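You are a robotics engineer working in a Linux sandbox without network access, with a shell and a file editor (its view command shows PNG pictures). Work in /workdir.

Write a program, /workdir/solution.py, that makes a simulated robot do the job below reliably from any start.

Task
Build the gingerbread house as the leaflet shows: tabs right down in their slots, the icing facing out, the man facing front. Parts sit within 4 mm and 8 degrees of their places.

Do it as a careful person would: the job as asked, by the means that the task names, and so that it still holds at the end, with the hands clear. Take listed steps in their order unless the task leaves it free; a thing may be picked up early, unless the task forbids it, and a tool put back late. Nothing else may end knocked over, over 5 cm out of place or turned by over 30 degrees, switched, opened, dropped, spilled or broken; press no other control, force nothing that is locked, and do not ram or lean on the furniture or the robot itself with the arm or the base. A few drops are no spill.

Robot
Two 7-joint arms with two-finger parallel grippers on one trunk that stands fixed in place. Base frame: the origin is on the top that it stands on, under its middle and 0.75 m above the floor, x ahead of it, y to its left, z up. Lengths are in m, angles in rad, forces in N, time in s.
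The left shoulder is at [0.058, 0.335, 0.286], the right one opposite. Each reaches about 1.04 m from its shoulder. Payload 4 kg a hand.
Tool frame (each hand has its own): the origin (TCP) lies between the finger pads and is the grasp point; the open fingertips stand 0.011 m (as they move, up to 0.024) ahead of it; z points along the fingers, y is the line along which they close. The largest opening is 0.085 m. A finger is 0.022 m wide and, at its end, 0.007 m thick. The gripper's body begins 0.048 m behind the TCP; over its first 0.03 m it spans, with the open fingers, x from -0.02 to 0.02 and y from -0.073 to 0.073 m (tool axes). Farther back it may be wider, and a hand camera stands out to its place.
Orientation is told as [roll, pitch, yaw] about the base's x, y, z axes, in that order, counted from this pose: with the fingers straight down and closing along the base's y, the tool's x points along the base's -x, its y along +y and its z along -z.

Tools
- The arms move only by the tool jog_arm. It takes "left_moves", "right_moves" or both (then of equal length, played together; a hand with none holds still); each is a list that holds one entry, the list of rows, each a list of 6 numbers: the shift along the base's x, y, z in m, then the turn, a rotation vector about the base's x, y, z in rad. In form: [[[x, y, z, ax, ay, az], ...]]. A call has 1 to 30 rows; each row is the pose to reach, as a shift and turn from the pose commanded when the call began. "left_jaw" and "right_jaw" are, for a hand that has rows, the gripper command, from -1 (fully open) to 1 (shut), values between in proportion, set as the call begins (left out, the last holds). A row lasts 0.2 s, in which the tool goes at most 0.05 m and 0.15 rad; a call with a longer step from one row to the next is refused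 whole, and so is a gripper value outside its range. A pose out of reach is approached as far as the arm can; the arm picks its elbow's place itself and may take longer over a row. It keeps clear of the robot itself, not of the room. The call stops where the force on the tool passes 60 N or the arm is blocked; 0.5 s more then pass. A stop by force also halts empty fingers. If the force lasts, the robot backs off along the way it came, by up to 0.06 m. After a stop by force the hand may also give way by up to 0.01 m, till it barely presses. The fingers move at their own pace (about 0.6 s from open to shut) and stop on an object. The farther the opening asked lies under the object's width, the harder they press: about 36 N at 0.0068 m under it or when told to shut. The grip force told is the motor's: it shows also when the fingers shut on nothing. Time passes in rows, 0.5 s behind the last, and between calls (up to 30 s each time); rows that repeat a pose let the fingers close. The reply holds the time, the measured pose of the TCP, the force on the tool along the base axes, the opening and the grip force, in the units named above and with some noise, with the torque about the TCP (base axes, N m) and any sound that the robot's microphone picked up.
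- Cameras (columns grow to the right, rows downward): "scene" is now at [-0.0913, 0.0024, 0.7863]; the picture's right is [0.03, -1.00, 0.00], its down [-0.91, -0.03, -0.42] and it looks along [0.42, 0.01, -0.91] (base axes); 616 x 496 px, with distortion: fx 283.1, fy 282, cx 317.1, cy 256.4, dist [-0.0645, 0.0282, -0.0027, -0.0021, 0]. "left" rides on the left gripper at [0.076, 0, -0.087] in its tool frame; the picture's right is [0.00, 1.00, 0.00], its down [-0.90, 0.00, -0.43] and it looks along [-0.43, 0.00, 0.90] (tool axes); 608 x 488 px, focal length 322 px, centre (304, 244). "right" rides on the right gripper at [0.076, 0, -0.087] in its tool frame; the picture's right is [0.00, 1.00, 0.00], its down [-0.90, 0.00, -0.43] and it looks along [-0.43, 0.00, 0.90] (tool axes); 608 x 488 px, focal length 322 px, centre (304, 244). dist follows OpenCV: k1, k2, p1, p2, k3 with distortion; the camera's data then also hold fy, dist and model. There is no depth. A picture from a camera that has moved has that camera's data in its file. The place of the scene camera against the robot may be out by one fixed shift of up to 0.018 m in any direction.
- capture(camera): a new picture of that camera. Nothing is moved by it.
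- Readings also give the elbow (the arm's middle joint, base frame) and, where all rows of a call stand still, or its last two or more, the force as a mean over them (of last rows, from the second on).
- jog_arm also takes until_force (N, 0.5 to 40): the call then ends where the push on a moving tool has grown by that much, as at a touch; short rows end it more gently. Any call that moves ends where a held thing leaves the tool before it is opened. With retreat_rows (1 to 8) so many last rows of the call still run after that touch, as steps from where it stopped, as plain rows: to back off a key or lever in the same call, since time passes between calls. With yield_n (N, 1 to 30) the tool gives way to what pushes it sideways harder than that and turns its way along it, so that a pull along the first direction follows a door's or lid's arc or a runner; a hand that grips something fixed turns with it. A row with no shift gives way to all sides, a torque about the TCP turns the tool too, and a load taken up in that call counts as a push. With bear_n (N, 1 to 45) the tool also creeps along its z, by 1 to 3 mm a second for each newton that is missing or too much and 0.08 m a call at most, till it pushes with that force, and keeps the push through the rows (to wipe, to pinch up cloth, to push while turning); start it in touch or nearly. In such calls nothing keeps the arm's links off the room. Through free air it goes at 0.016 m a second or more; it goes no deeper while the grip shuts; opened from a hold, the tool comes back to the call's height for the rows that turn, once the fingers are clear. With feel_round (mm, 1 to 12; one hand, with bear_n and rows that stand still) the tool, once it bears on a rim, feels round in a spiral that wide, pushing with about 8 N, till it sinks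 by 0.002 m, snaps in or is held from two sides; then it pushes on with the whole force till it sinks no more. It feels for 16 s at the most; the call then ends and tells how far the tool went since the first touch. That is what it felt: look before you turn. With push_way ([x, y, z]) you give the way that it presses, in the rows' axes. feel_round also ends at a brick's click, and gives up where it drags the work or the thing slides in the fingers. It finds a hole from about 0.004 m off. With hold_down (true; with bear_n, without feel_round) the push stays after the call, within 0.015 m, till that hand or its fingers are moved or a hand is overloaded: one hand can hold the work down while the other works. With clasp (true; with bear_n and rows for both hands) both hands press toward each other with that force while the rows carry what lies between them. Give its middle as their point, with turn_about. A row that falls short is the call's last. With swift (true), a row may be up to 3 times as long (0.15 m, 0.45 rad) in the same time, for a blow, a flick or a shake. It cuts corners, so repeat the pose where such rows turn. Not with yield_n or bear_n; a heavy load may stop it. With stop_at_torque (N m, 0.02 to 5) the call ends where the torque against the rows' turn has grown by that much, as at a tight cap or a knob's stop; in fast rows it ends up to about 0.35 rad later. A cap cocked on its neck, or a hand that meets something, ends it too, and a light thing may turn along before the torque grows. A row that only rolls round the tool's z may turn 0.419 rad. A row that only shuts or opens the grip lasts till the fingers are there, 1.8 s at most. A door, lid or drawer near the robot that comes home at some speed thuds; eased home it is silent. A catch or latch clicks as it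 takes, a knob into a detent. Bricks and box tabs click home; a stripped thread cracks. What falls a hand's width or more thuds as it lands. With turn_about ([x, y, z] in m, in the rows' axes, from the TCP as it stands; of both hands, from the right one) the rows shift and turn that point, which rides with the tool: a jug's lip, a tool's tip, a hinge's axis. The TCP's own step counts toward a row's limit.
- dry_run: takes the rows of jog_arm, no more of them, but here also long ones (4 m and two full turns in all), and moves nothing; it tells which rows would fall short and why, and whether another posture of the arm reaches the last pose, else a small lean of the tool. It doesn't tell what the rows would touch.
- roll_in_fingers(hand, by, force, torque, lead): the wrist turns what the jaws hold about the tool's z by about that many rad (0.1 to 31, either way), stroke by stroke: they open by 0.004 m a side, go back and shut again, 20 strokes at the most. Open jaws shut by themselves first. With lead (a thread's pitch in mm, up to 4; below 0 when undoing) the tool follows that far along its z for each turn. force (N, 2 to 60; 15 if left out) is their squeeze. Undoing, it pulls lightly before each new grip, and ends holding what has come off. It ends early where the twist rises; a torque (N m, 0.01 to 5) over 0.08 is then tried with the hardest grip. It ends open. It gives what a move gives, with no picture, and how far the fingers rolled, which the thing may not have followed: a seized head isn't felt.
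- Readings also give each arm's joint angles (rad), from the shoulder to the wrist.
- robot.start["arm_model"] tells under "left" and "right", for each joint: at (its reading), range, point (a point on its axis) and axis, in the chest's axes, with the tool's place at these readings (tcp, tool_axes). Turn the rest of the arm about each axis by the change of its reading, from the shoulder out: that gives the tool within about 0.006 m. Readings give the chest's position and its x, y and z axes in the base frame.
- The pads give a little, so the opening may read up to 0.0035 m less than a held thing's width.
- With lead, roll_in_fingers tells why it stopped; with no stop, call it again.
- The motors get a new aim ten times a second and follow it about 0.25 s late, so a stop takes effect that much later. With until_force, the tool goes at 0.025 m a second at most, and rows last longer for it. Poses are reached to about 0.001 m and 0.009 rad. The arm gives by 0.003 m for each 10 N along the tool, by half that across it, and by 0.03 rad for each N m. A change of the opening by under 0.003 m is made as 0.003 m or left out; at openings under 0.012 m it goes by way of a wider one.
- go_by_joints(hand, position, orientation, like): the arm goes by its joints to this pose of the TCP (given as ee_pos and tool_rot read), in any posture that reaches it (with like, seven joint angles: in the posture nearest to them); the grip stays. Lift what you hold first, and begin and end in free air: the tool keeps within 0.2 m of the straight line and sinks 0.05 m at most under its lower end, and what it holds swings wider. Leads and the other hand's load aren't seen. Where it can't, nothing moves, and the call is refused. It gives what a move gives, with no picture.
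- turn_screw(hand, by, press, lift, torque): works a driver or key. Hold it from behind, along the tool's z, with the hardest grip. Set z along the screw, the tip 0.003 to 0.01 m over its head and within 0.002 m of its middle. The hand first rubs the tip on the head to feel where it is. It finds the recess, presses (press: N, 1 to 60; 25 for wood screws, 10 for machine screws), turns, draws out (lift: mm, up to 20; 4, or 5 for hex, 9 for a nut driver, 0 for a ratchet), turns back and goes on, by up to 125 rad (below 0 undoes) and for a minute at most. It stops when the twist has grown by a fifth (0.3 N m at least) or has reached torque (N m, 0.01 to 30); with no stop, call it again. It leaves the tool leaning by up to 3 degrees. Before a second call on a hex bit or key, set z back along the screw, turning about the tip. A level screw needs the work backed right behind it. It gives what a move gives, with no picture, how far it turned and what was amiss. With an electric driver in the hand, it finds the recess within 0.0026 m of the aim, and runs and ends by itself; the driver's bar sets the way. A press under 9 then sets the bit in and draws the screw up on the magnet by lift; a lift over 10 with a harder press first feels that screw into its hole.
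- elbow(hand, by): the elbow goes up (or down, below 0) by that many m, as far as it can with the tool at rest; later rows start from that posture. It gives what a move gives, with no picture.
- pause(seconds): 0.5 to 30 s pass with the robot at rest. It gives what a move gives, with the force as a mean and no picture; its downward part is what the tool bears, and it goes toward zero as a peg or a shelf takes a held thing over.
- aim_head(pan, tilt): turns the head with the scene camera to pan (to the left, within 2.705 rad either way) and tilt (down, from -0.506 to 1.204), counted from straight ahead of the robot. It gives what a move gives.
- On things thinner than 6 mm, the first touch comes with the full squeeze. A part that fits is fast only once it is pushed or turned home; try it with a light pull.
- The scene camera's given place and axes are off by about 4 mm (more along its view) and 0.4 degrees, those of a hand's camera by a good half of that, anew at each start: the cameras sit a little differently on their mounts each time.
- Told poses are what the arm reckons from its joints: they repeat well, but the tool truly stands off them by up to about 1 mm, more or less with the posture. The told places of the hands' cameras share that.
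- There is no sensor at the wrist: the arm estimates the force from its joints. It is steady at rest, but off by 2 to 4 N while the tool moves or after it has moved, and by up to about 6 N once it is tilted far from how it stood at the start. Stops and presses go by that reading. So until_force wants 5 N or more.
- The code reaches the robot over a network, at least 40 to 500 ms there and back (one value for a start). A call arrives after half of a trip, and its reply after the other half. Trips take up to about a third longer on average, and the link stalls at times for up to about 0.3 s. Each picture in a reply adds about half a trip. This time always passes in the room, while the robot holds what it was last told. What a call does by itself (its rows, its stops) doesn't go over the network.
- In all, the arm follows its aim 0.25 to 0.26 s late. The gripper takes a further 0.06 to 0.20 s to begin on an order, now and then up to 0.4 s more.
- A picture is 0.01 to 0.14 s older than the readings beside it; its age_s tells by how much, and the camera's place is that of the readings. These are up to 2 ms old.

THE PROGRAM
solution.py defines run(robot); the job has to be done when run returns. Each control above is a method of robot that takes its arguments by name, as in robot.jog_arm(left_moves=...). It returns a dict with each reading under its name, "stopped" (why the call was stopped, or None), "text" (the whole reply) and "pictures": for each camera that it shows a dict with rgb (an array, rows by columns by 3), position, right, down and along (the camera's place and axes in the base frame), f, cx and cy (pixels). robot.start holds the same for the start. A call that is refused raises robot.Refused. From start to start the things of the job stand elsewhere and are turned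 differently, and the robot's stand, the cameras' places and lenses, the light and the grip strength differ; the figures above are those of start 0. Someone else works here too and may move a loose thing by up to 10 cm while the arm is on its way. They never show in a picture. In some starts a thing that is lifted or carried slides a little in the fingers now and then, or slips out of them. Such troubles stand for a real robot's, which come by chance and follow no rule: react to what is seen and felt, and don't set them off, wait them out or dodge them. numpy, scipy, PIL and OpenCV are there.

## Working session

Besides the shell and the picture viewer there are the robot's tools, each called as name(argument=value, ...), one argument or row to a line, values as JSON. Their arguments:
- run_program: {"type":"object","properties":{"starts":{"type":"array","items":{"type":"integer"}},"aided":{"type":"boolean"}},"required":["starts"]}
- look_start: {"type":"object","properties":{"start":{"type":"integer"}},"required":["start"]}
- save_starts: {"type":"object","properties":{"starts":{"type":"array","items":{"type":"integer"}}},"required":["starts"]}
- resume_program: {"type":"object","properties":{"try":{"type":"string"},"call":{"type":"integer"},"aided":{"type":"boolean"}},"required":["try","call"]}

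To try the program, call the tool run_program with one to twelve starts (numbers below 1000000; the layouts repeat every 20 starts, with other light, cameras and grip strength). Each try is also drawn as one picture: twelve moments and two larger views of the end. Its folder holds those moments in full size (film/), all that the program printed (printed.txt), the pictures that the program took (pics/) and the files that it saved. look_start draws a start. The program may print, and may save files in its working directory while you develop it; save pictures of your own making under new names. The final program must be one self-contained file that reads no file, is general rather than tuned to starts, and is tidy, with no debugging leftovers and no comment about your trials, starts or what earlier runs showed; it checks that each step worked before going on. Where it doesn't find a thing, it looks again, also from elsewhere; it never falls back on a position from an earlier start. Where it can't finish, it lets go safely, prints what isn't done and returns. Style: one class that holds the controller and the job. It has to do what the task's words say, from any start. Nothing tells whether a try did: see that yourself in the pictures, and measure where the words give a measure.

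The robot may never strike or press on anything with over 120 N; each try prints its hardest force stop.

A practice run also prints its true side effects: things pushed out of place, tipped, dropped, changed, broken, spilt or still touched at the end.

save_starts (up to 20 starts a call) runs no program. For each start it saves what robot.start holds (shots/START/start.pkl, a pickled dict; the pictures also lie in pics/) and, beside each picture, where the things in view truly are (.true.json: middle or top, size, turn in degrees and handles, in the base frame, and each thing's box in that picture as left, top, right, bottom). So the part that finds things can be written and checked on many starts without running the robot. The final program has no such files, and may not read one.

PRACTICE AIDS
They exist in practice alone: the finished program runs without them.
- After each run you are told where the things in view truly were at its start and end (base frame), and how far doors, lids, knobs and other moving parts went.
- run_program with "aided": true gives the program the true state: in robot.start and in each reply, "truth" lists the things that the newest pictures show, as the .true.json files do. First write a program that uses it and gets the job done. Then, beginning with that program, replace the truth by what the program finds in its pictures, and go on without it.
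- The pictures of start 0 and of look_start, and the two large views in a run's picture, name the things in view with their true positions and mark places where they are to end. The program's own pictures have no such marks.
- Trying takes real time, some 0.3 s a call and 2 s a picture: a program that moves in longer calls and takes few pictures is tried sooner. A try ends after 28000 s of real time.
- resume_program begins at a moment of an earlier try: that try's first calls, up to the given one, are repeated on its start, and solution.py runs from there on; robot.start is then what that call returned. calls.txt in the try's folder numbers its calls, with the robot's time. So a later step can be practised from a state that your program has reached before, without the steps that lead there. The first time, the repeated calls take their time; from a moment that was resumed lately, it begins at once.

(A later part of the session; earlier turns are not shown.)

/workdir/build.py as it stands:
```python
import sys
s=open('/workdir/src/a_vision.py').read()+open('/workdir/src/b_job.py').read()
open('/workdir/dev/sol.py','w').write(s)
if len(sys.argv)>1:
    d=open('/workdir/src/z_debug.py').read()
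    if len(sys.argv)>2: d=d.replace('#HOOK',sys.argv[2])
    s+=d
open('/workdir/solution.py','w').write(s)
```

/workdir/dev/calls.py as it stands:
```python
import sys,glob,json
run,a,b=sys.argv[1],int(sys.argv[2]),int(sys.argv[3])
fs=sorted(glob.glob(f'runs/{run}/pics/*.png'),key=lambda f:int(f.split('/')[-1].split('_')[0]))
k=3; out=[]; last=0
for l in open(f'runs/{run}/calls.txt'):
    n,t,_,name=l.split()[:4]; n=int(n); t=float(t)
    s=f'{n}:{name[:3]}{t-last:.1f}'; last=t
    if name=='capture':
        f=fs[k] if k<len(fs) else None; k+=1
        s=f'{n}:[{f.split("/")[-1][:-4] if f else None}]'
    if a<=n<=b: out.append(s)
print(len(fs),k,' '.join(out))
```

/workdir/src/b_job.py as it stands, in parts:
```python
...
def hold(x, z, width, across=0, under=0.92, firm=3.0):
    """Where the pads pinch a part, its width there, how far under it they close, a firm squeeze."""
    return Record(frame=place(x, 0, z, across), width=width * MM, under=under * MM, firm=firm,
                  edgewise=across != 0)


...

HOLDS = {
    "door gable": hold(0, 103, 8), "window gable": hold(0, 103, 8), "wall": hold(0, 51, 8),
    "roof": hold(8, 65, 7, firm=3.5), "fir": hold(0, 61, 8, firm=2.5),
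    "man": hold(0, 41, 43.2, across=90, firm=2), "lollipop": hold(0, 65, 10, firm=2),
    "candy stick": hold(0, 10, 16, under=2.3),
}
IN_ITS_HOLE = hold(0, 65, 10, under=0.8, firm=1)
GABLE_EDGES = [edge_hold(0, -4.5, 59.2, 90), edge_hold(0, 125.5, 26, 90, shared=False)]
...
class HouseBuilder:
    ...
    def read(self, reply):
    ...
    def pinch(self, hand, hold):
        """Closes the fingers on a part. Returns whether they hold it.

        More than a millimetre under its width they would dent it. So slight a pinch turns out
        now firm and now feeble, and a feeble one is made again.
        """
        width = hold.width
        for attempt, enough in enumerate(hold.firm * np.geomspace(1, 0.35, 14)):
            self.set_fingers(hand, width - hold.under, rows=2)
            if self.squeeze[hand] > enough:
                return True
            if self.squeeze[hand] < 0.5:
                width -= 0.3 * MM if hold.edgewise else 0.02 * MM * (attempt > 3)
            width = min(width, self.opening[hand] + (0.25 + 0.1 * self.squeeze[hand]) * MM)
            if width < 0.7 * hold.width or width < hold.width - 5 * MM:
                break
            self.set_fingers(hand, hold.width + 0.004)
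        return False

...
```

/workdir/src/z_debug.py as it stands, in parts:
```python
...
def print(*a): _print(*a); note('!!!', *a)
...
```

resume_program(
  try="027_start211",
  call=151,
)

```text
start 211: the program ran to its end; ended at 331 s after 11 calls; force stops 0; side effects: gh ridge is still touched; picture: runs/031_start211/film.png
truly, at the start (base frame, m): door gable middle [0.263, -0.143, 0.076], turned 45.0 degrees; window gable middle [0.173, -0.053, 0.076], turned 45.0 degrees; gingerbread wall middle [0.581, 0.204, 0.043], turned 45.0 degrees; gingerbread wall middle [0.507, 0.278, 0.043], turned 45.0 degrees; gingerbread fir middle [0.315, -0.251, 0.054], turned 45.0 degrees; gingerbread fir middle [0.704, 0.152, 0.054], turned 45.0 degrees; gingerbread man middle [0.376, -0.192, 0.05], turned 45.0 degrees; gingerbread roof middle [0.121, -0.197, 0.05], turned 135.0 degrees; gingerbread roof middle [0.646, 0.328, 0.05], turned -45.0 degrees; candy stick middle [0.602, -0.018, 0.02], turned 36.0 degrees; lollipop middle [0.643, 0.092, 0.049], turned 45.0 degrees; lollipop middle [0.76, 0.209, 0.049], turned 45.0 degrees; gingerbread ground middle [0.407, 0.053, 0.019], turned 45.0 degrees; gingerbread leaflet middle [0.216, 0.221, 0.133], turned 45.0 degrees; gingerbread work board middle [0.435, 0.032, 0.013], turned 45.0 degrees
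truly, at the end (base frame, m): door gable middle [0.428, 0.032, 0.08], turned 45.0 degrees; window gable middle [0.356, 0.104, 0.08], turned -135.0 degrees; gingerbread wall middle [0.354, 0.031, 0.047], turned -45.0 degrees; gingerbread wall middle [0.429, 0.106, 0.047], turned 135.0 degrees; gingerbread fir middle [0.315, -0.251, 0.054], turned 45.0 degrees; gingerbread fir middle [0.704, 0.152, 0.054], turned 45.0 degrees; gingerbread man middle [0.376, -0.192, 0.05], turned 45.0 degrees; gingerbread roof middle [0.421, 0.098, 0.104], turned 135.0 degrees; gingerbread roof middle [0.362, 0.038, 0.104], turned -45.0 degrees; candy stick middle [0.601, -0.017, 0.173], turned 36.0 degrees; lollipop middle [0.643, 0.092, 0.049], turned 45.0 degrees; lollipop middle [0.76, 0.209, 0.049], turned 45.0 degrees; gingerbread work board middle [0.435, 0.032, 0.013], turned 45.0 degrees; gingerbread ground middle [0.407, 0.053, 0.019], turned 45.0 degrees
start 318.6 [596.9 -20.4  40.8] [-0.5, 0.9, 0.1] 0.0264 0.0 None
['t: 318.6']
down 319.7 [597.2 -20.3  37.8] [1.0, 0.5, -0.3] 0.0264 0.1 None
pinch 321.4 [597.3 -20.4  38.3] [0.9, 0.2, -0.5] 0.0156 35.2 None
0 322.4 [597.1 -20.3  41.7] [0.7, 0.1, -1.0] 0.0156 34.6 None
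1 323.5 [596.9 -20.3  46.2] [0.6, 0.3, -1.1] 0.0156 35.0 None
2 324.5 [596.6 -20.1  50.1] [0.3, -0.5, -0.6] 0.0156 34.5 None
3 325.6 [596.8 -20.2  54.1] [-0.1, -0.1, -0.8] 0.0156 34.9 None
4 326.6 [596.7 -20.1  58.1] [-0.9, 0.5, -1.6] 0.0156 35.3 None
0 327.7 [596.7 -20.2 102.4] [-0.6, 0.8, -2.2] 0.0156 35.0 None
1 328.8 [596.5 -19.6 147.8] [-0.5, 1.1, -1.1] 0.0156 35.0 None
2 330.6 [596.9 -20.4 192.2] [-0.6, 1.8, -0.5] 0.0156 34.3 None
```

```bash
cd /workdir; python3 dev/calls.py 027_start200 300 414 | fold -w 220
```

```text
147 147 300:jog1.8 301:[337_left] 302:[338_right] 303:jog2.2 304:jog1.1 305:jog1.7 306:[343_left] 307:[344_right] 308:jog1.6 309:jog4.3 310:jog1.3 311:jog0.8 312:jog1.7 313:jog1.0 314:jog1.7 315:[352_left] 316:[353_right
] 317:jog1.7 318:jog4.3 319:jog1.2 320:jog1.3 321:jog1.7 322:jog1.0 323:jog1.7 324:[361_left] 325:[362_right] 326:jog3.9 327:jog4.1 328:[366_left] 329:jog4.1 330:jog2.2 331:jog0.9 332:jog1.2 333:jog0.9 334:jog1.2 335:jog
0.9 336:jog1.1 337:jog1.0 338:jog1.1 339:jog1.0 340:jog1.1 341:jog1.0 342:jog1.3 343:jog1.0 344:jog1.3 345:jog1.2 346:jog4.3 347:[386_left] 348:[387_right] 349:jog5.3 350:[389_left] 351:[390_right] 352:jog2.3 353:[392_le
ft] 354:[393_right] 355:jog1.5 356:jog1.9 357:[396_left] 358:[397_right] 359:jog3.5 360:jog3.8 361:[400_left] 362:jog4.1 363:jog1.3 364:jog1.2 365:jog3.2 366:[405_left] 367:[406_right] 368:jog2.2 369:[409_left] 370:[410_
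right] 371:jog1.4 372:jog1.5 373:[413_left] 374:[414_right] 375:jog2.8 376:jog6.3 377:[417_left] 378:jog4.1 379:jog1.3 380:jog1.0 381:jog1.1 382:jog1.0 383:jog1.1 384:jog1.2 385:jog1.2 386:jog1.1 387:jog4.0 388:[428_left
] 389:[429_right] 390:jog2.4 391:[432_left] 392:[433_right] 393:jog1.4 394:jog1.7 395:[436_left] 396:[437_right] 397:jog3.9 398:jog3.8 399:[440_left] 400:jog2.6 401:[442_left] 402:jog2.4 403:[444_left] 404:jog2.9 405:[44
6_left] 406:[447_right] 407:jog3.4 408:[449_left] 409:[450_right] 410:jog3.4 411:[452_left] 412:[453_right] 413:jog13.9 414:jog3.4
```

```bash
cd /workdir; cat > solution.py <<'E'
import numpy as np
MM=.001
def run(robot):
    def f(o, rows):
        r = robot.jog_arm(left_moves=[[[0]*6]*rows], left_jaw=1-2*o/0.085); return r['left_gripper_width'], r['left_grasp_force'], r['t']
    width = .0432
    print(robot.start['left_ee_pos'], robot.start['left_gripper_width'])
    for attempt, enough in enumerate(2*np.geomspace(1,.35,14)):
        o, s, t = f(width-.00092, 2); print(round((width-.00092)*1000,2), o, s, t)
        if s > enough: break
        if s < .5: width -= .3*MM
        width = min(width, o+(.25+.1*s)*MM)
        f(.0472, 1)
    robot.capture(camera='left')
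E
grep -h "^GRIP man left" runs/019*/detail.txt runs/02[0-6]*/detail.txt | cut -c15-150; grep -h "^GRIP man" runs/019*/detail.txt | head -3
```

```text
43.2/2.3
43.1/1.5 42.9/2.6
43.2/2.5
43.3/1.8 43.3/1.8 43.3/1.9
44.9/0.1 42.5/0.0 41.5/0.7 41.1/1.6
43.2/2.9
43.2/3.3
44.9/0.1 42.8/0.0 42.4/0.8 42.4/1.1 42.4/0.5 42.0/1.6
43.2/1.9 43.2/2.8
43.2/3.0
42.6/5.8
43.2/2.2
42.3/5.3
43.2/3.3
42.3/0.4 42.0/2.0
43.2/2.1
43.2/3.2
43.2/2.3
42.9/0.9 43.2/0.7 42.9/1.1 43.2/1.5 42.9/1.3 43.2/0.2 42.9/1.2 43.2/0.6 42.9/1.3
42.8/0.0 42.8/0.0 42.8/0.1 42.8/0.2 42.8/0.1 42.8/0.0 42.8/0.1 42.8/0.1 42.8/0.1 42.8/0.2 42.8/0.0 42.8/0.0 42.8/0.2 42.8/0.1
42.8/0.1 42.8/0.1 42.8/0.0 42.8/0.1 42.8/0.1 42.8/0.2 42.8/0.1 42.8/0.1 42.8/0.1 42.8/0.1 42.8/0.1 42.8/0.0 42.8/0.0 42.8/0.0
42.8/0.1 42.8/0.1 42.8/0.0 42.8/0.1 42.8/0.0 42.8/0.0 42.8/0.1 42.8/0.0 42.8/0.0 42.8/0.0 42.8/0.1 42.8/0.0 42.8/0.0 42.8/0.0
42.8/0.1 42.8/0.0 42.8/0.0 42.8/0.0 42.8/0.1 42.8/0.1 42.8/0.0 42.8/0.0 42.8/0.2 42.8/0.0 42.8/0.0 42.8/0.0 42.8/0.0 42.8/0.1
42.8/0.1 41.6/0.0 41.2/1.1 41.2/1.1 41.6/0.4 40.9/1.2 41.2/1.3
44.9/0.2 43.2/2.1
42.0/0.0 41.6/1.1 41.6/0.5 41.6/0.6 41.2/1.8
42.8/1.8 44.8/0.1 42.8/1.8
46.0/0.0 43.3/0.6 42.9/2.1
43.2/2.4
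42.1/6.1
42.9/0.0 42.5/1.8 42.5/0.7 42.9/0.7 42.5/1.6
43.1/2.1
44.9/0.1 42.5/0.0 41.7/0.6 42.1/1.2 41.3/1.3 41.7/0.6 41.3/1.7
44.9/0.0 41.6/0.0 41.2/1.4 41.6/0.7 41.2/1.3 41.2/0.5 41.6/0.8 40.7/1.0 40.7/2.4
42.8/0.1 41.6/0.1 41.2/1.3 41.2/1.3 40.7/1.6
43.2/2.6
42.0/0.0 41.6/2.3
44.8/0.1 41.6/0.1 41.3/1.6 41.3/0.9 41.6/1.0 40.8/1.8
43.0/1.8 43.0/2.1
44.8/0.1 42.0/1.1 42.4/0.9 42.0/1.5 42.0/0.6 41.6/2.2
42.0/5.7
44.9/0.0 43.2/2.2
43.2/1.6 43.2/1.8 43.2/2.2
42.8/0.1 42.1/0.1 42.1/0.1 41.0/1.4 41.0/0.7 40.7/1.4
42.5/0.0 42.5/0.1 41.0/0.1 40.3/0.3 40.3/2.1
42.5/0.2 42.9/1.2 42.5/2.3
43.2/2.3
43.2/3.6
42.5/0.0 42.8/0.5 42.5/2.2
43.3/2.7
43.3/1.4 43.3/2.8
43.3/1.4 43.3/3.0
42.4/1.1 42.4/1.1 42.4/1.8
43.3/3.5
43.3/1.9 42.9/2.3
43.2/1.8 43.2/2.4
43.2/2.5
43.1/3.1
42.8/0.3 42.8/0.3 42.4/2.3
41.2/25.9
42.8/0.7 42.8/0.4 42.4/1.4 42.4/0.9 42.8/0.5 42.4/1.3 42.4/0.9 42.8/0.1 42.4/2.2
43.1/2.6
GRIP man left 43.2/2.3
GRIP man left 43.1/1.5 42.9/2.6
GRIP man left 43.2/2.5
```

resume_program(
  try="027_start200",
  call=329,
)

```text
start 200: the program ran to its end; ended at 541 s after 14 calls; force stops 0; side effects: gh man broken; gh man is still touched; picture: runs/032_start200/film.png
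truly, at the start (base frame, m): door gable middle [0.263, -0.143, 0.076], turned 45.0 degrees; window gable middle [0.173, -0.053, 0.076], turned 45.0 degrees; gingerbread wall middle [0.581, 0.204, 0.043], turned 45.0 degrees; gingerbread wall middle [0.507, 0.278, 0.043], turned 45.0 degrees; gingerbread fir middle [0.315, -0.251, 0.054], turned 45.0 degrees; gingerbread fir middle [0.704, 0.152, 0.054], turned 45.0 degrees; gingerbread man middle [0.376, -0.192, 0.05], turned 45.0 degrees; gingerbread roof middle [0.121, -0.197, 0.05], turned 135.0 degrees; gingerbread roof middle [0.646, 0.328, 0.05], turned -45.0 degrees; candy stick middle [0.713, 0.113, 0.02], turned 42.0 degrees; lollipop middle [0.643, 0.092, 0.049], turned 45.0 degrees; lollipop middle [0.76, 0.209, 0.049], turned 45.0 degrees; gingerbread leaflet middle [0.235, 0.241, 0.133], turned 45.0 degrees; gingerbread ground middle [0.407, 0.053, 0.019], turned 45.0 degrees; gingerbread work board middle [0.435, 0.032, 0.013], turned 45.0 degrees; spinner lid middle [0.503, 0.649, 0.156], turned to -0.0 degrees (shut 0.0, open 100.0)
truly, at the end (base frame, m): door gable middle [0.428, 0.032, 0.08], turned 45.0 degrees; window gable middle [0.356, 0.104, 0.08], turned -135.0 degrees; gingerbread wall middle [0.354, 0.032, 0.047], turned -45.0 degrees; gingerbread wall middle [0.429, 0.106, 0.047], turned 135.0 degrees; gingerbread fir middle [0.315, -0.251, 0.054], turned 45.0 degrees; gingerbread man middle [0.376, -0.192, 0.05], turned 45.0 degrees; gingerbread roof middle [0.422, 0.098, 0.104], turned 135.0 degrees; gingerbread roof middle [0.362, 0.038, 0.104], turned -45.0 degrees; candy stick middle [0.39, 0.068, 0.14], turned -45.0 degrees; lollipop middle [0.458, 0.147, 0.052], turned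 45.0 degrees; lollipop middle [0.312, 0.001, 0.052], turned 45.0 degrees; gingerbread work board middle [0.435, 0.032, 0.013], turned 45.0 degrees; gingerbread ground middle [0.407, 0.053, 0.019], turned 45.0 degrees
truly, parts that move: spinner lid turns from 0 (shut) to 100 (open) degrees: -0 at the start, -0 to -0 on the way, -0 at the end; coffee mill crank turns from 0 (shut) to 360 (open) degrees: -0 at the start, -0 to -0 on the way, -0 at the end; spinner basket turns from 0 (shut) to 360 (open) degrees: -0 at the start, -0 to -0 on the way, -0 at the end
[0.377, -0.1941, 0.0727] 0.0541
42.28 0.0423 0.1 528.3
41.64 0.0416 0.2 530.4
40.95 0.0416 0.0 532.5
40.65 0.0407 1.0 534.5
40.13 0.0405 1.2 536.6
39.95 0.0407 1.3 538.7
39.95 0.0407 1.6 541.0
```

```bash
cd /workdir; cat > solution.py <<'E'
import numpy as np
MM=.001
def run(robot):
    def f(o, rows):
        r = robot.jog_arm(left_moves=[[[0]*6]*rows], left_jaw=1-2*o*MM/0.085); return '%.1f/%.1f' % (r['left_gripper_width']*1000, r['left_grasp_force'])
    for ask in (43.2, 42.9, 42.7, 42.55, 42.4, 42.25):
        out = []
        for k in range(8):
            out.append(f(ask, 2)); f(47.2 if k % 2 == 0 else 53.2, 1)
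        print(ask, *out)
E
```

```text
(no output)
```

resume_program(
  try="027_start200",
  call=329,
)

```text
start 200: the program ran to its end; ended at 632 s after 96 calls; force stops 0; side effects: none; picture: runs/033_start200/film.png
truly, at the start (base frame, m): door gable middle [0.263, -0.143, 0.076], turned 45.0 degrees; window gable middle [0.173, -0.053, 0.076], turned 45.0 degrees; gingerbread wall middle [0.581, 0.204, 0.043], turned 45.0 degrees; gingerbread wall middle [0.507, 0.278, 0.043], turned 45.0 degrees; gingerbread fir middle [0.315, -0.251, 0.054], turned 45.0 degrees; gingerbread fir middle [0.704, 0.152, 0.054], turned 45.0 degrees; gingerbread man middle [0.376, -0.192, 0.05], turned 45.0 degrees; gingerbread roof middle [0.121, -0.197, 0.05], turned 135.0 degrees; gingerbread roof middle [0.646, 0.328, 0.05], turned -45.0 degrees; candy stick middle [0.713, 0.113, 0.02], turned 42.0 degrees; lollipop middle [0.643, 0.092, 0.049], turned 45.0 degrees; lollipop middle [0.76, 0.209, 0.049], turned 45.0 degrees; gingerbread leaflet middle [0.235, 0.241, 0.133], turned 45.0 degrees; gingerbread ground middle [0.407, 0.053, 0.019], turned 45.0 degrees; gingerbread work board middle [0.435, 0.032, 0.013], turned 45.0 degrees; spinner lid middle [0.503, 0.649, 0.156], turned to -0.0 degrees (shut 0.0, open 100.0)
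truly, at the end (base frame, m): door gable middle [0.428, 0.032, 0.08], turned 45.0 degrees; window gable middle [0.356, 0.104, 0.08], turned -135.0 degrees; gingerbread wall middle [0.354, 0.032, 0.047], turned -45.0 degrees; gingerbread wall middle [0.429, 0.106, 0.047], turned 135.0 degrees; gingerbread fir middle [0.315, -0.251, 0.054], turned 45.0 degrees; gingerbread man middle [0.375, -0.192, 0.05], turned 45.0 degrees; gingerbread roof middle [0.422, 0.098, 0.104], turned 135.0 degrees; gingerbread roof middle [0.362, 0.038, 0.104], turned -45.0 degrees; candy stick middle [0.39, 0.068, 0.14], turned -45.0 degrees; lollipop middle [0.458, 0.147, 0.052], turned 45.0 degrees; lollipop middle [0.312, 0.001, 0.052], turned 45.0 degrees; gingerbread work board middle [0.435, 0.032, 0.013], turned 45.0 degrees; gingerbread ground middle [0.407, 0.053, 0.019], turned 45.0 degrees
truly, parts that move: spinner lid turns from 0 (shut) to 100 (open) degrees: -0 at the start, -0 to -0 on the way, -0 at the end
43.2 43.7/1.2 43.7/0.7 43.7/0.1 43.9/0.9 43.7/1.4 43.7/0.9 43.9/1.0 43.2/1.2
42.9 43.7/0.7 43.2/1.9 43.7/0.7 43.9/1.1 43.2/2.1 43.7/0.6 43.2/1.5 43.7/1.0
42.7 43.2/2.1 43.7/1.3 43.2/2.0 43.7/1.1 43.2/2.7 42.3/5.7 43.7/1.0 43.2/2.2
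42.55 43.7/1.2 43.2/2.1 43.7/1.6 43.2/1.9 43.7/1.4 43.2/2.3 43.7/1.1 43.2/2.4
42.4 42.3/4.9 44.9/0.1 42.8/0.0 42.8/0.1 42.8/0.1 42.8/0.1 42.8/0.1 42.8/0.1
42.25 42.8/0.1 42.8/0.1 42.8/0.0 42.8/0.1 42.8/0.2 42.8/0.1 42.8/0.1 42.8/0.2
```

```bash
cd /workdir; cat > dev/gstat.py <<'E'
import sys,glob,re,collections
S=collections.defaultdict(list)
for pat in sys.argv[1:]:
  for f in sorted(glob.glob(f'runs/{pat}/detail.txt')):
    for l in open(f):
        if l.startswith('GRIP'):
            m=re.match(r'GRIP (.*?) (left|right) (.*)',l)
            if not m: continue
            t=[tuple(map(float,x.split('/'))) for x in m[3].split()]
            if not t: continue
            w=t[0][0]
            k=m[1].split()[-1]+(' face' if w<13 else ' edge%d'%(round(w/12)*12))
            S[k].append((f.split('/')[1],t))
for k,v in sorted(S.items()):
    n=len(v); tries=sum(len(t) for _,t in v)
    hard=[(r,t) for r,t in v if max(s for _,s in t)>8]
    fin=sorted(t[-1][1] for _,t in v); ws=sorted(t[-1][0] for _,t in v)
    q=lambda a:' '.join('%.1f'%a[int(p*(len(a)-1))] for p in (0,.05,.25,.5,.75,.95,1))
    print(f'{k:16} n={n:3} tries/n={tries/n:.1f} hard={len(hard)} force {q(fin)} | width {q(ws)}')
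    if 'face' in k:
        for r,t in hard[:4]: print('      ',r,t[-3:])
E
python3 dev/gstat.py "019*" "02[0-6]*"
```

```text
fir edge48       n=  2 tries/n=1.0 hard=0 force 3.0 3.0 3.0 3.0 3.0 3.0 3.8 | width 50.8 50.8 50.8 50.8 50.8 50.8 50.8
fir face         n= 99 tries/n=2.4 hard=26 force 2.3 2.6 3.6 4.8 13.7 24.9 28.3 | width 6.5 6.8 7.4 7.6 7.7 8.0 8.1
       019_start128 [(6.9, 28.3)]
       019_start131 [(6.7, 25.6)]
       019_start132 [(7.6, 14.4)]
       019_start134 [(8.2, 0.8), (8.2, 0.6), (7.1, 25.1)]
gable edge24     n= 24 tries/n=1.8 hard=1 force 2.4 2.5 2.8 3.2 3.5 4.6 34.9 | width 24.5 24.8 25.2 25.2 26.0 26.0 26.2
gable edge36     n=  1 tries/n=2.0 hard=0 force 3.0 3.0 3.0 3.0 3.0 3.0 3.0 | width 25.5 25.5 25.5 25.5 25.5 25.5 25.5
gable edge60     n= 43 tries/n=8.5 hard=5 force 0.2 0.3 2.6 3.1 3.5 23.0 27.1 | width 52.9 53.5 55.5 56.8 58.9 59.2 59.5
gable face       n=124 tries/n=3.6 hard=2 force 2.9 3.3 3.7 4.6 5.2 5.8 14.3 | width 7.4 7.5 7.6 7.6 7.7 8.0 8.1
       019_start132 [(8.0, 1.3), (8.0, 0.6), (7.6, 14.3)]
       024_start186 [(7.6, 14.1)]
lollipop edge24  n= 66 tries/n=2.3 hard=0 force 0.0 0.5 2.6 3.5 4.4 5.7 7.1 | width 21.1 22.4 25.6 26.9 27.2 27.5 27.9
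lollipop face    n=480 tries/n=3.4 hard=53 force 0.0 0.1 1.6 2.8 4.3 29.9 31.4 | width 3.6 3.9 9.5 9.7 9.9 10.1 10.8
       021_start148 [(3.9, 31.2)]
       021_start148 [(3.9, 31.1)]
       021_start148 [(3.9, 30.7)]
       021_start148 [(7.5, 21.4)]
man edge24       n=  1 tries/n=2.0 hard=0 force 3.5 3.5 3.5 3.5 3.5 3.5 3.5 | width 22.4 22.4 22.4 22.4 22.4 22.4 22.4
man edge36       n=  7 tries/n=1.9 hard=1 force 0.1 0.1 2.8 4.9 5.3 6.2 25.9 | width 28.4 28.4 33.1 35.1 35.2 35.2 41.2
man edge48       n= 61 tries/n=3.5 hard=0 force 0.0 0.1 1.8 2.3 2.7 5.3 6.1 | width 40.3 40.7 42.3 42.9 43.2 43.3 43.3
roof edge72      n= 23 tries/n=3.4 hard=0 force 0.0 1.3 2.7 3.6 4.2 4.8 6.3 | width 68.0 68.8 73.7 74.4 74.4 74.5 74.9
roof face        n=118 tries/n=2.6 hard=2 force 2.0 2.4 3.4 4.0 4.7 5.7 33.6 | width 6.0 6.6 6.7 6.8 6.8 6.9 7.3
       019_start133 [(6.0, 33.6)]
       021_start155 [(6.4, 19.0)]
stick edge12     n= 58 tries/n=1.0 hard=4 force 3.5 3.9 5.5 6.1 6.9 8.9 11.5 | width 15.1 15.5 15.6 16.0 16.0 16.1 16.6
wall edge48      n=  2 tries/n=3.5 hard=0 force 1.9 1.9 1.9 1.9 1.9 1.9 2.7 | width 49.9 49.9 49.9 49.9 49.9 49.9 51.6
wall face        n=124 tries/n=4.5 hard=6 force 2.7 3.1 3.6 4.5 4.9 5.6 23.1 | width 6.6 7.5 7.6 7.6 7.7 8.0 8.2
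       020_start141 [(8.0, 1.1), (8.0, 0.5), (7.1, 18.5)]
       024_start182 [(8.0, 1.9), (7.6, 18.6)]
       024_start185 [(8.2, 1.2), (8.2, 0.7), (6.6, 23.1)]
       026_start190 [(7.7, 20.1)]
```

```bash
cd /workdir; python3 dev/gstat.py "02[3-6]*" | grep -A4 face | grep -v edge | cut -c1-150; for p in fir; do grep -h "^GRIP $p left" runs/02[3-6]*/detail.txt | cut -c15-100 | tr '\n' '|'; done; echo; echo; grep -h "^GRIP wall left" runs/023*/detail.txt | cut -c16-100 | tr '\n' '|'
```

```text
fir face         n= 49 tries/n=2.5 hard=15 force 2.3 2.6 3.4 5.0 15.1 22.9 25.4 | width 6.6 7.1 7.4 7.6 7.7 8.0 8.1
       023_start173 [(8.0, 2.3), (7.2, 20.3)]
       023_start174 [(8.0, 1.9), (7.2, 22.4)]
       023_start175 [(8.0, 1.5), (7.2, 22.1)]
       023_start176 [(8.0, 1.1), (7.7, 15.1)]
--
gable face       n= 59 tries/n=3.5 hard=1 force 3.1 3.4 3.7 4.4 5.1 5.4 14.1 | width 7.4 7.4 7.6 7.6 7.7 8.0 8.1
       024_start186 [(7.6, 14.1)]
lollipop face    n=218 tries/n=3.9 hard=1 force 0.0 0.1 1.4 2.3 3.4 4.8 19.6 | width 8.1 9.5 9.6 9.7 9.9 10.1 10.1
       023_start177 [(9.2, 19.6)]
--
roof face        n= 46 tries/n=2.7 hard=0 force 2.0 2.4 3.2 3.7 4.5 5.1 5.7 | width 6.6 6.6 6.7 6.8 6.8 6.9 7.3
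wall face        n= 61 tries/n=4.4 hard=5 force 2.7 3.1 3.7 4.5 4.9 15.7 23.1 | width 6.6 7.4 7.6 7.6 7.7 8.0 8.1
       024_start182 [(8.0, 1.9), (7.6, 18.6)]
       024_start185 [(8.2, 1.2), (8.2, 0.7), (6.6, 23.1)]
       026_start190 [(7.7, 20.1)]
       026_start192 [(7.7, 13.5)]
7.6/3.8|8.0/1.8 8.0/0.9 8.0/0.2 8.0/0.1 8.0/0.0 7.6/4.0|8.1/0.8 8.1/0.1 7.6/5.8|8.1/2.9|7.9/3.4|7.9/2.0 7.9/0.7 7.9/0.7 7.9/0.0 7.7/5.0|7.7/3.1|7.9/0.9 7.9/0.2 7.9/0.0 7.7/3.0|7.4/4.8|8.2/2.2 8.2/1.0 8.2/0.6 8.2/0.3 7.4/4.9|8.0/2.2 8.0/1.6 8.0/0.7 8.0/0.2 8.0/0.1 7.6/5.1|8.0/2.6|8.0/1.3 8.0/0.5 8.0/0.2 7.6/5.1|8.0/2.3 7.2/20.3|8.0/1.7 8.0/0.8 8.0/0.8 8.0/0.1 7.6/5.4|8.0/1.9 7.2/22.4|8.0/1.5 7.2/22.1|8.0/2.8|8.0/2.7|8.0/1.1 7.7/15.1|8.0/1.8 8.0/1.0 8.0/0.4 8.0/0.0 7.6/4.7|8.0/2.4 8.0/1.6 8.0/0.1 7.2/24.9|8.0/0.2 8.0/0.0 7.6/6.0|8.0/3.0|7.9/2.6|7.9/1.3 7.7/13.7|8.0/0.7 8.0/0.0 7.6/4.1|8.0/1.2 8.0/0.8 7.6/19.5|7.6/4.0|7.9/1.8 7.2/25.4|7.4/4.5|7.4/4.5|8.2/2.4 8.2/0.9 8.2/0.8 6.6/23.1|8.1/2.5 8.1/0.9 8.1/0.2 7.6/3.4|7.6/15.3|8.1/1.0 8.1/0.4 8.1/0.0 7.5/5.4|8.1/1.7 8.1/1.6 8.1/0.1 7.5/5.7|7.6/4.4|7.6/1.9 7.9/2.1 7.9/1.0 6.8/22.9|7.2/2.2 7.2/1.9 7.2/2.3|7.6/5.2|8.0/3.1|8.1/1.2 8.1/0.9 7.1/21.0|7.1/19.4|8.0/1.3 8.0/0.7 8.0/0.0 7.7/3.1|7.9/0.6 7.9/0.4 7.7/5.3|7.3/21.2|7.7/14.6|7.7/2.9|

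8.0/1.8 8.0/1.0 8.0/0.5 8.0/0.1 8.0/0.0 7.6/4.4|8.0/2.7 8.0/1.2 8.0/0.6 8.0/0.3 8.0/0.0 7.6/4.7|8.1/2.2 8.1/1.2 8.1/1.3 8.1/0.2 8.1/0.0 7.6/4.6|7.6/2.5 8.1/1.5 8.1/0.8 8.1/0.8 8.1/0.3 7.6/5.4|7.9/1.5 7.9/1.3 7.9/0.7 7.9/0.0 7.9/0.0 7.9/0.0 7.7/4.4|7.9/2.9 7.9/1.1 7.9/0.7 7.9/0.3 7.9/0.1 7.9/0.2 7.7/4.6|7.9/1.4 7.9/0.6 7.9/0.1 7.7/3.6|7.9/1.8 7.9/0.6 7.9/0.0 7.7/3.5|8.2/1.8 8.2/1.6 8.2/0.5 8.2/0.6 8.2/0.1 7.4/5.0|8.2/2.3 8.2/1.3 8.2/1.2 8.2/0.1 8.2/0.0 7.4/4.6|8.0/2.5 8.0/1.3 8.0/0.9 8.0/0.3 8.0/0.0 7.6/4.5|8.0/2.6 8.0/1.1 8.0/1.0 8.0/0.1 8.0/0.0 7.6/4.5|8.0/2.9 8.0/1.5 8.0/1.0 8.0/0.4 8.0/0.1 7.6/5.4|8.0/3.5|8.0/2.2 8.0/1.5 8.0/0.9 8.0/0.3 8.0/0.0 7.6/4.7|8.0/2.6 8.0/1.8 8.0/0.5 8.0/0.2 8.0/0.1 7.6/4.7|8.0/1.9 8.0/1.1 8.0/0.7 8.0/0.3 8.0/0.1 7.6/4.6|8.0/3.0 8.0/1.1 8.0/0.5 8.0/0.6 8.0/0.1 7.6/4.7|8.0/2.5 8.0/1.6 8.0/0.6 8.0/0.0 8.0/0.0 7.7/4.8|8.0/2.6 8.0/1.6 8.0/0.9 8.0/0.1 8.0/0.0 7.7/4.4|8.0/1.5 8.0/0.2 8.0/3.3|8.0/1.4 8.0/0.1 8.0/0.1 8.0/2.7|7.6/2.2 8.0/1.7 8.0/1.3 8.0/0.1 8.0/0.1 7.6/4.6|7.6/3.1|
```

```bash
cd /workdir; cat > solution.py <<'E'
import numpy as np
MM=.001
def run(robot):
    def f(o, rows):
        r = robot.jog_arm(left_moves=[[[0]*6]*rows], left_jaw=1-2*o*MM/0.085); return '%.1f/%.1f' % (r['left_gripper_width']*1000, r['left_grasp_force'])
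    for ask in (7.45, 7.3, 7.2, 7.08):
        out = []
        for k in range(20):
            out.append(f(ask, 2)); f(12, 1)
        print(ask, *out)
E
```

```text
(no output)
```

resume_program(
  try="027_start200",
  call=362,
)

```text
start 200: the program ran to its end; ended at 750 s after 160 calls; force stops 0; side effects: gh man broken; picture: runs/034_start200/film.png
truly, at the start (base frame, m): door gable middle [0.263, -0.143, 0.076], turned 45.0 degrees; window gable middle [0.173, -0.053, 0.076], turned 45.0 degrees; gingerbread wall middle [0.581, 0.204, 0.043], turned 45.0 degrees; gingerbread wall middle [0.507, 0.278, 0.043], turned 45.0 degrees; gingerbread fir middle [0.315, -0.251, 0.054], turned 45.0 degrees; gingerbread fir middle [0.704, 0.152, 0.054], turned 45.0 degrees; gingerbread man middle [0.376, -0.192, 0.05], turned 45.0 degrees; gingerbread roof middle [0.121, -0.197, 0.05], turned 135.0 degrees; gingerbread roof middle [0.646, 0.328, 0.05], turned -45.0 degrees; candy stick middle [0.713, 0.113, 0.02], turned 42.0 degrees; lollipop middle [0.643, 0.092, 0.049], turned 45.0 degrees; lollipop middle [0.76, 0.209, 0.049], turned 45.0 degrees; gingerbread leaflet middle [0.235, 0.241, 0.133], turned 45.0 degrees; gingerbread ground middle [0.407, 0.053, 0.019], turned 45.0 degrees; gingerbread work board middle [0.435, 0.032, 0.013], turned 45.0 degrees; spinner lid middle [0.503, 0.649, 0.156], turned to -0.0 degrees (shut 0.0, open 100.0)
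truly, at the end (base frame, m): door gable middle [0.428, 0.032, 0.08], turned 45.0 degrees; window gable middle [0.356, 0.104, 0.08], turned -135.0 degrees; gingerbread wall middle [0.354, 0.032, 0.047], turned -45.0 degrees; gingerbread wall middle [0.429, 0.106, 0.047], turned 135.0 degrees; gingerbread fir middle [0.315, -0.251, 0.054], turned 47.0 degrees; gingerbread man middle [0.438, -0.029, 0.054], turned 44.0 degrees; gingerbread roof middle [0.422, 0.098, 0.104], turned 135.0 degrees; gingerbread roof middle [0.362, 0.038, 0.104], turned -45.0 degrees; candy stick middle [0.39, 0.068, 0.14], turned -45.0 degrees; lollipop middle [0.458, 0.147, 0.052], turned 45.0 degrees; lollipop middle [0.312, 0.001, 0.052], turned 45.0 degrees; gingerbread work board middle [0.435, 0.032, 0.013], turned 45.0 degrees; gingerbread ground middle [0.407, 0.053, 0.019], turned 45.0 degrees
truly, parts that move: spinner lid turns from 0 (shut) to 100 (open) degrees: -0 at the start, -0 to -0 on the way, -0 at the end
7.45 8.0/3.6 8.0/1.5 8.0/0.2 8.0/0.4 8.0/0.0 8.0/0.0 8.5/0.1 8.0/2.8 8.0/1.8 8.0/1.3 8.0/0.3 8.0/0.0 8.0/0.0 8.5/0.1 8.0/3.1 8.0/1.4 8.0/0.7 8.0/0.1 8.0/0.1 8.0/0.1
7.3 7.6/4.1 8.0/1.8 8.0/1.2 8.0/0.2 8.0/0.1 8.0/0.1 7.6/3.8 8.0/1.6 8.0/1.0 8.0/0.2 8.0/0.1 8.0/0.0 7.6/4.7 8.0/1.3 8.0/0.2 8.0/0.3 8.0/0.1 8.0/0.1 7.6/4.1 8.0/1.2
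7.2 8.0/0.7 8.0/0.8 8.0/0.0 8.0/0.1 7.6/4.1 8.0/1.7 8.0/0.4 8.0/0.1 8.0/0.1 8.0/0.1 7.6/4.4 8.0/1.3 8.0/0.6 8.0/0.5 8.0/0.1 8.0/0.1 7.6/4.1 8.0/1.7 8.0/1.0 8.0/0.1
7.08 7.6/5.7 8.0/3.0 8.0/1.4 8.0/0.4 8.0/0.0 7.6/5.0 8.0/2.5 8.0/1.2 8.0/0.1 8.0/0.1 7.6/5.2 8.0/2.4 8.0/1.0 8.0/0.4 8.0/0.1 7.6/5.4 8.0/2.7 8.0/0.5 8.0/0.7 8.0/0.1
```

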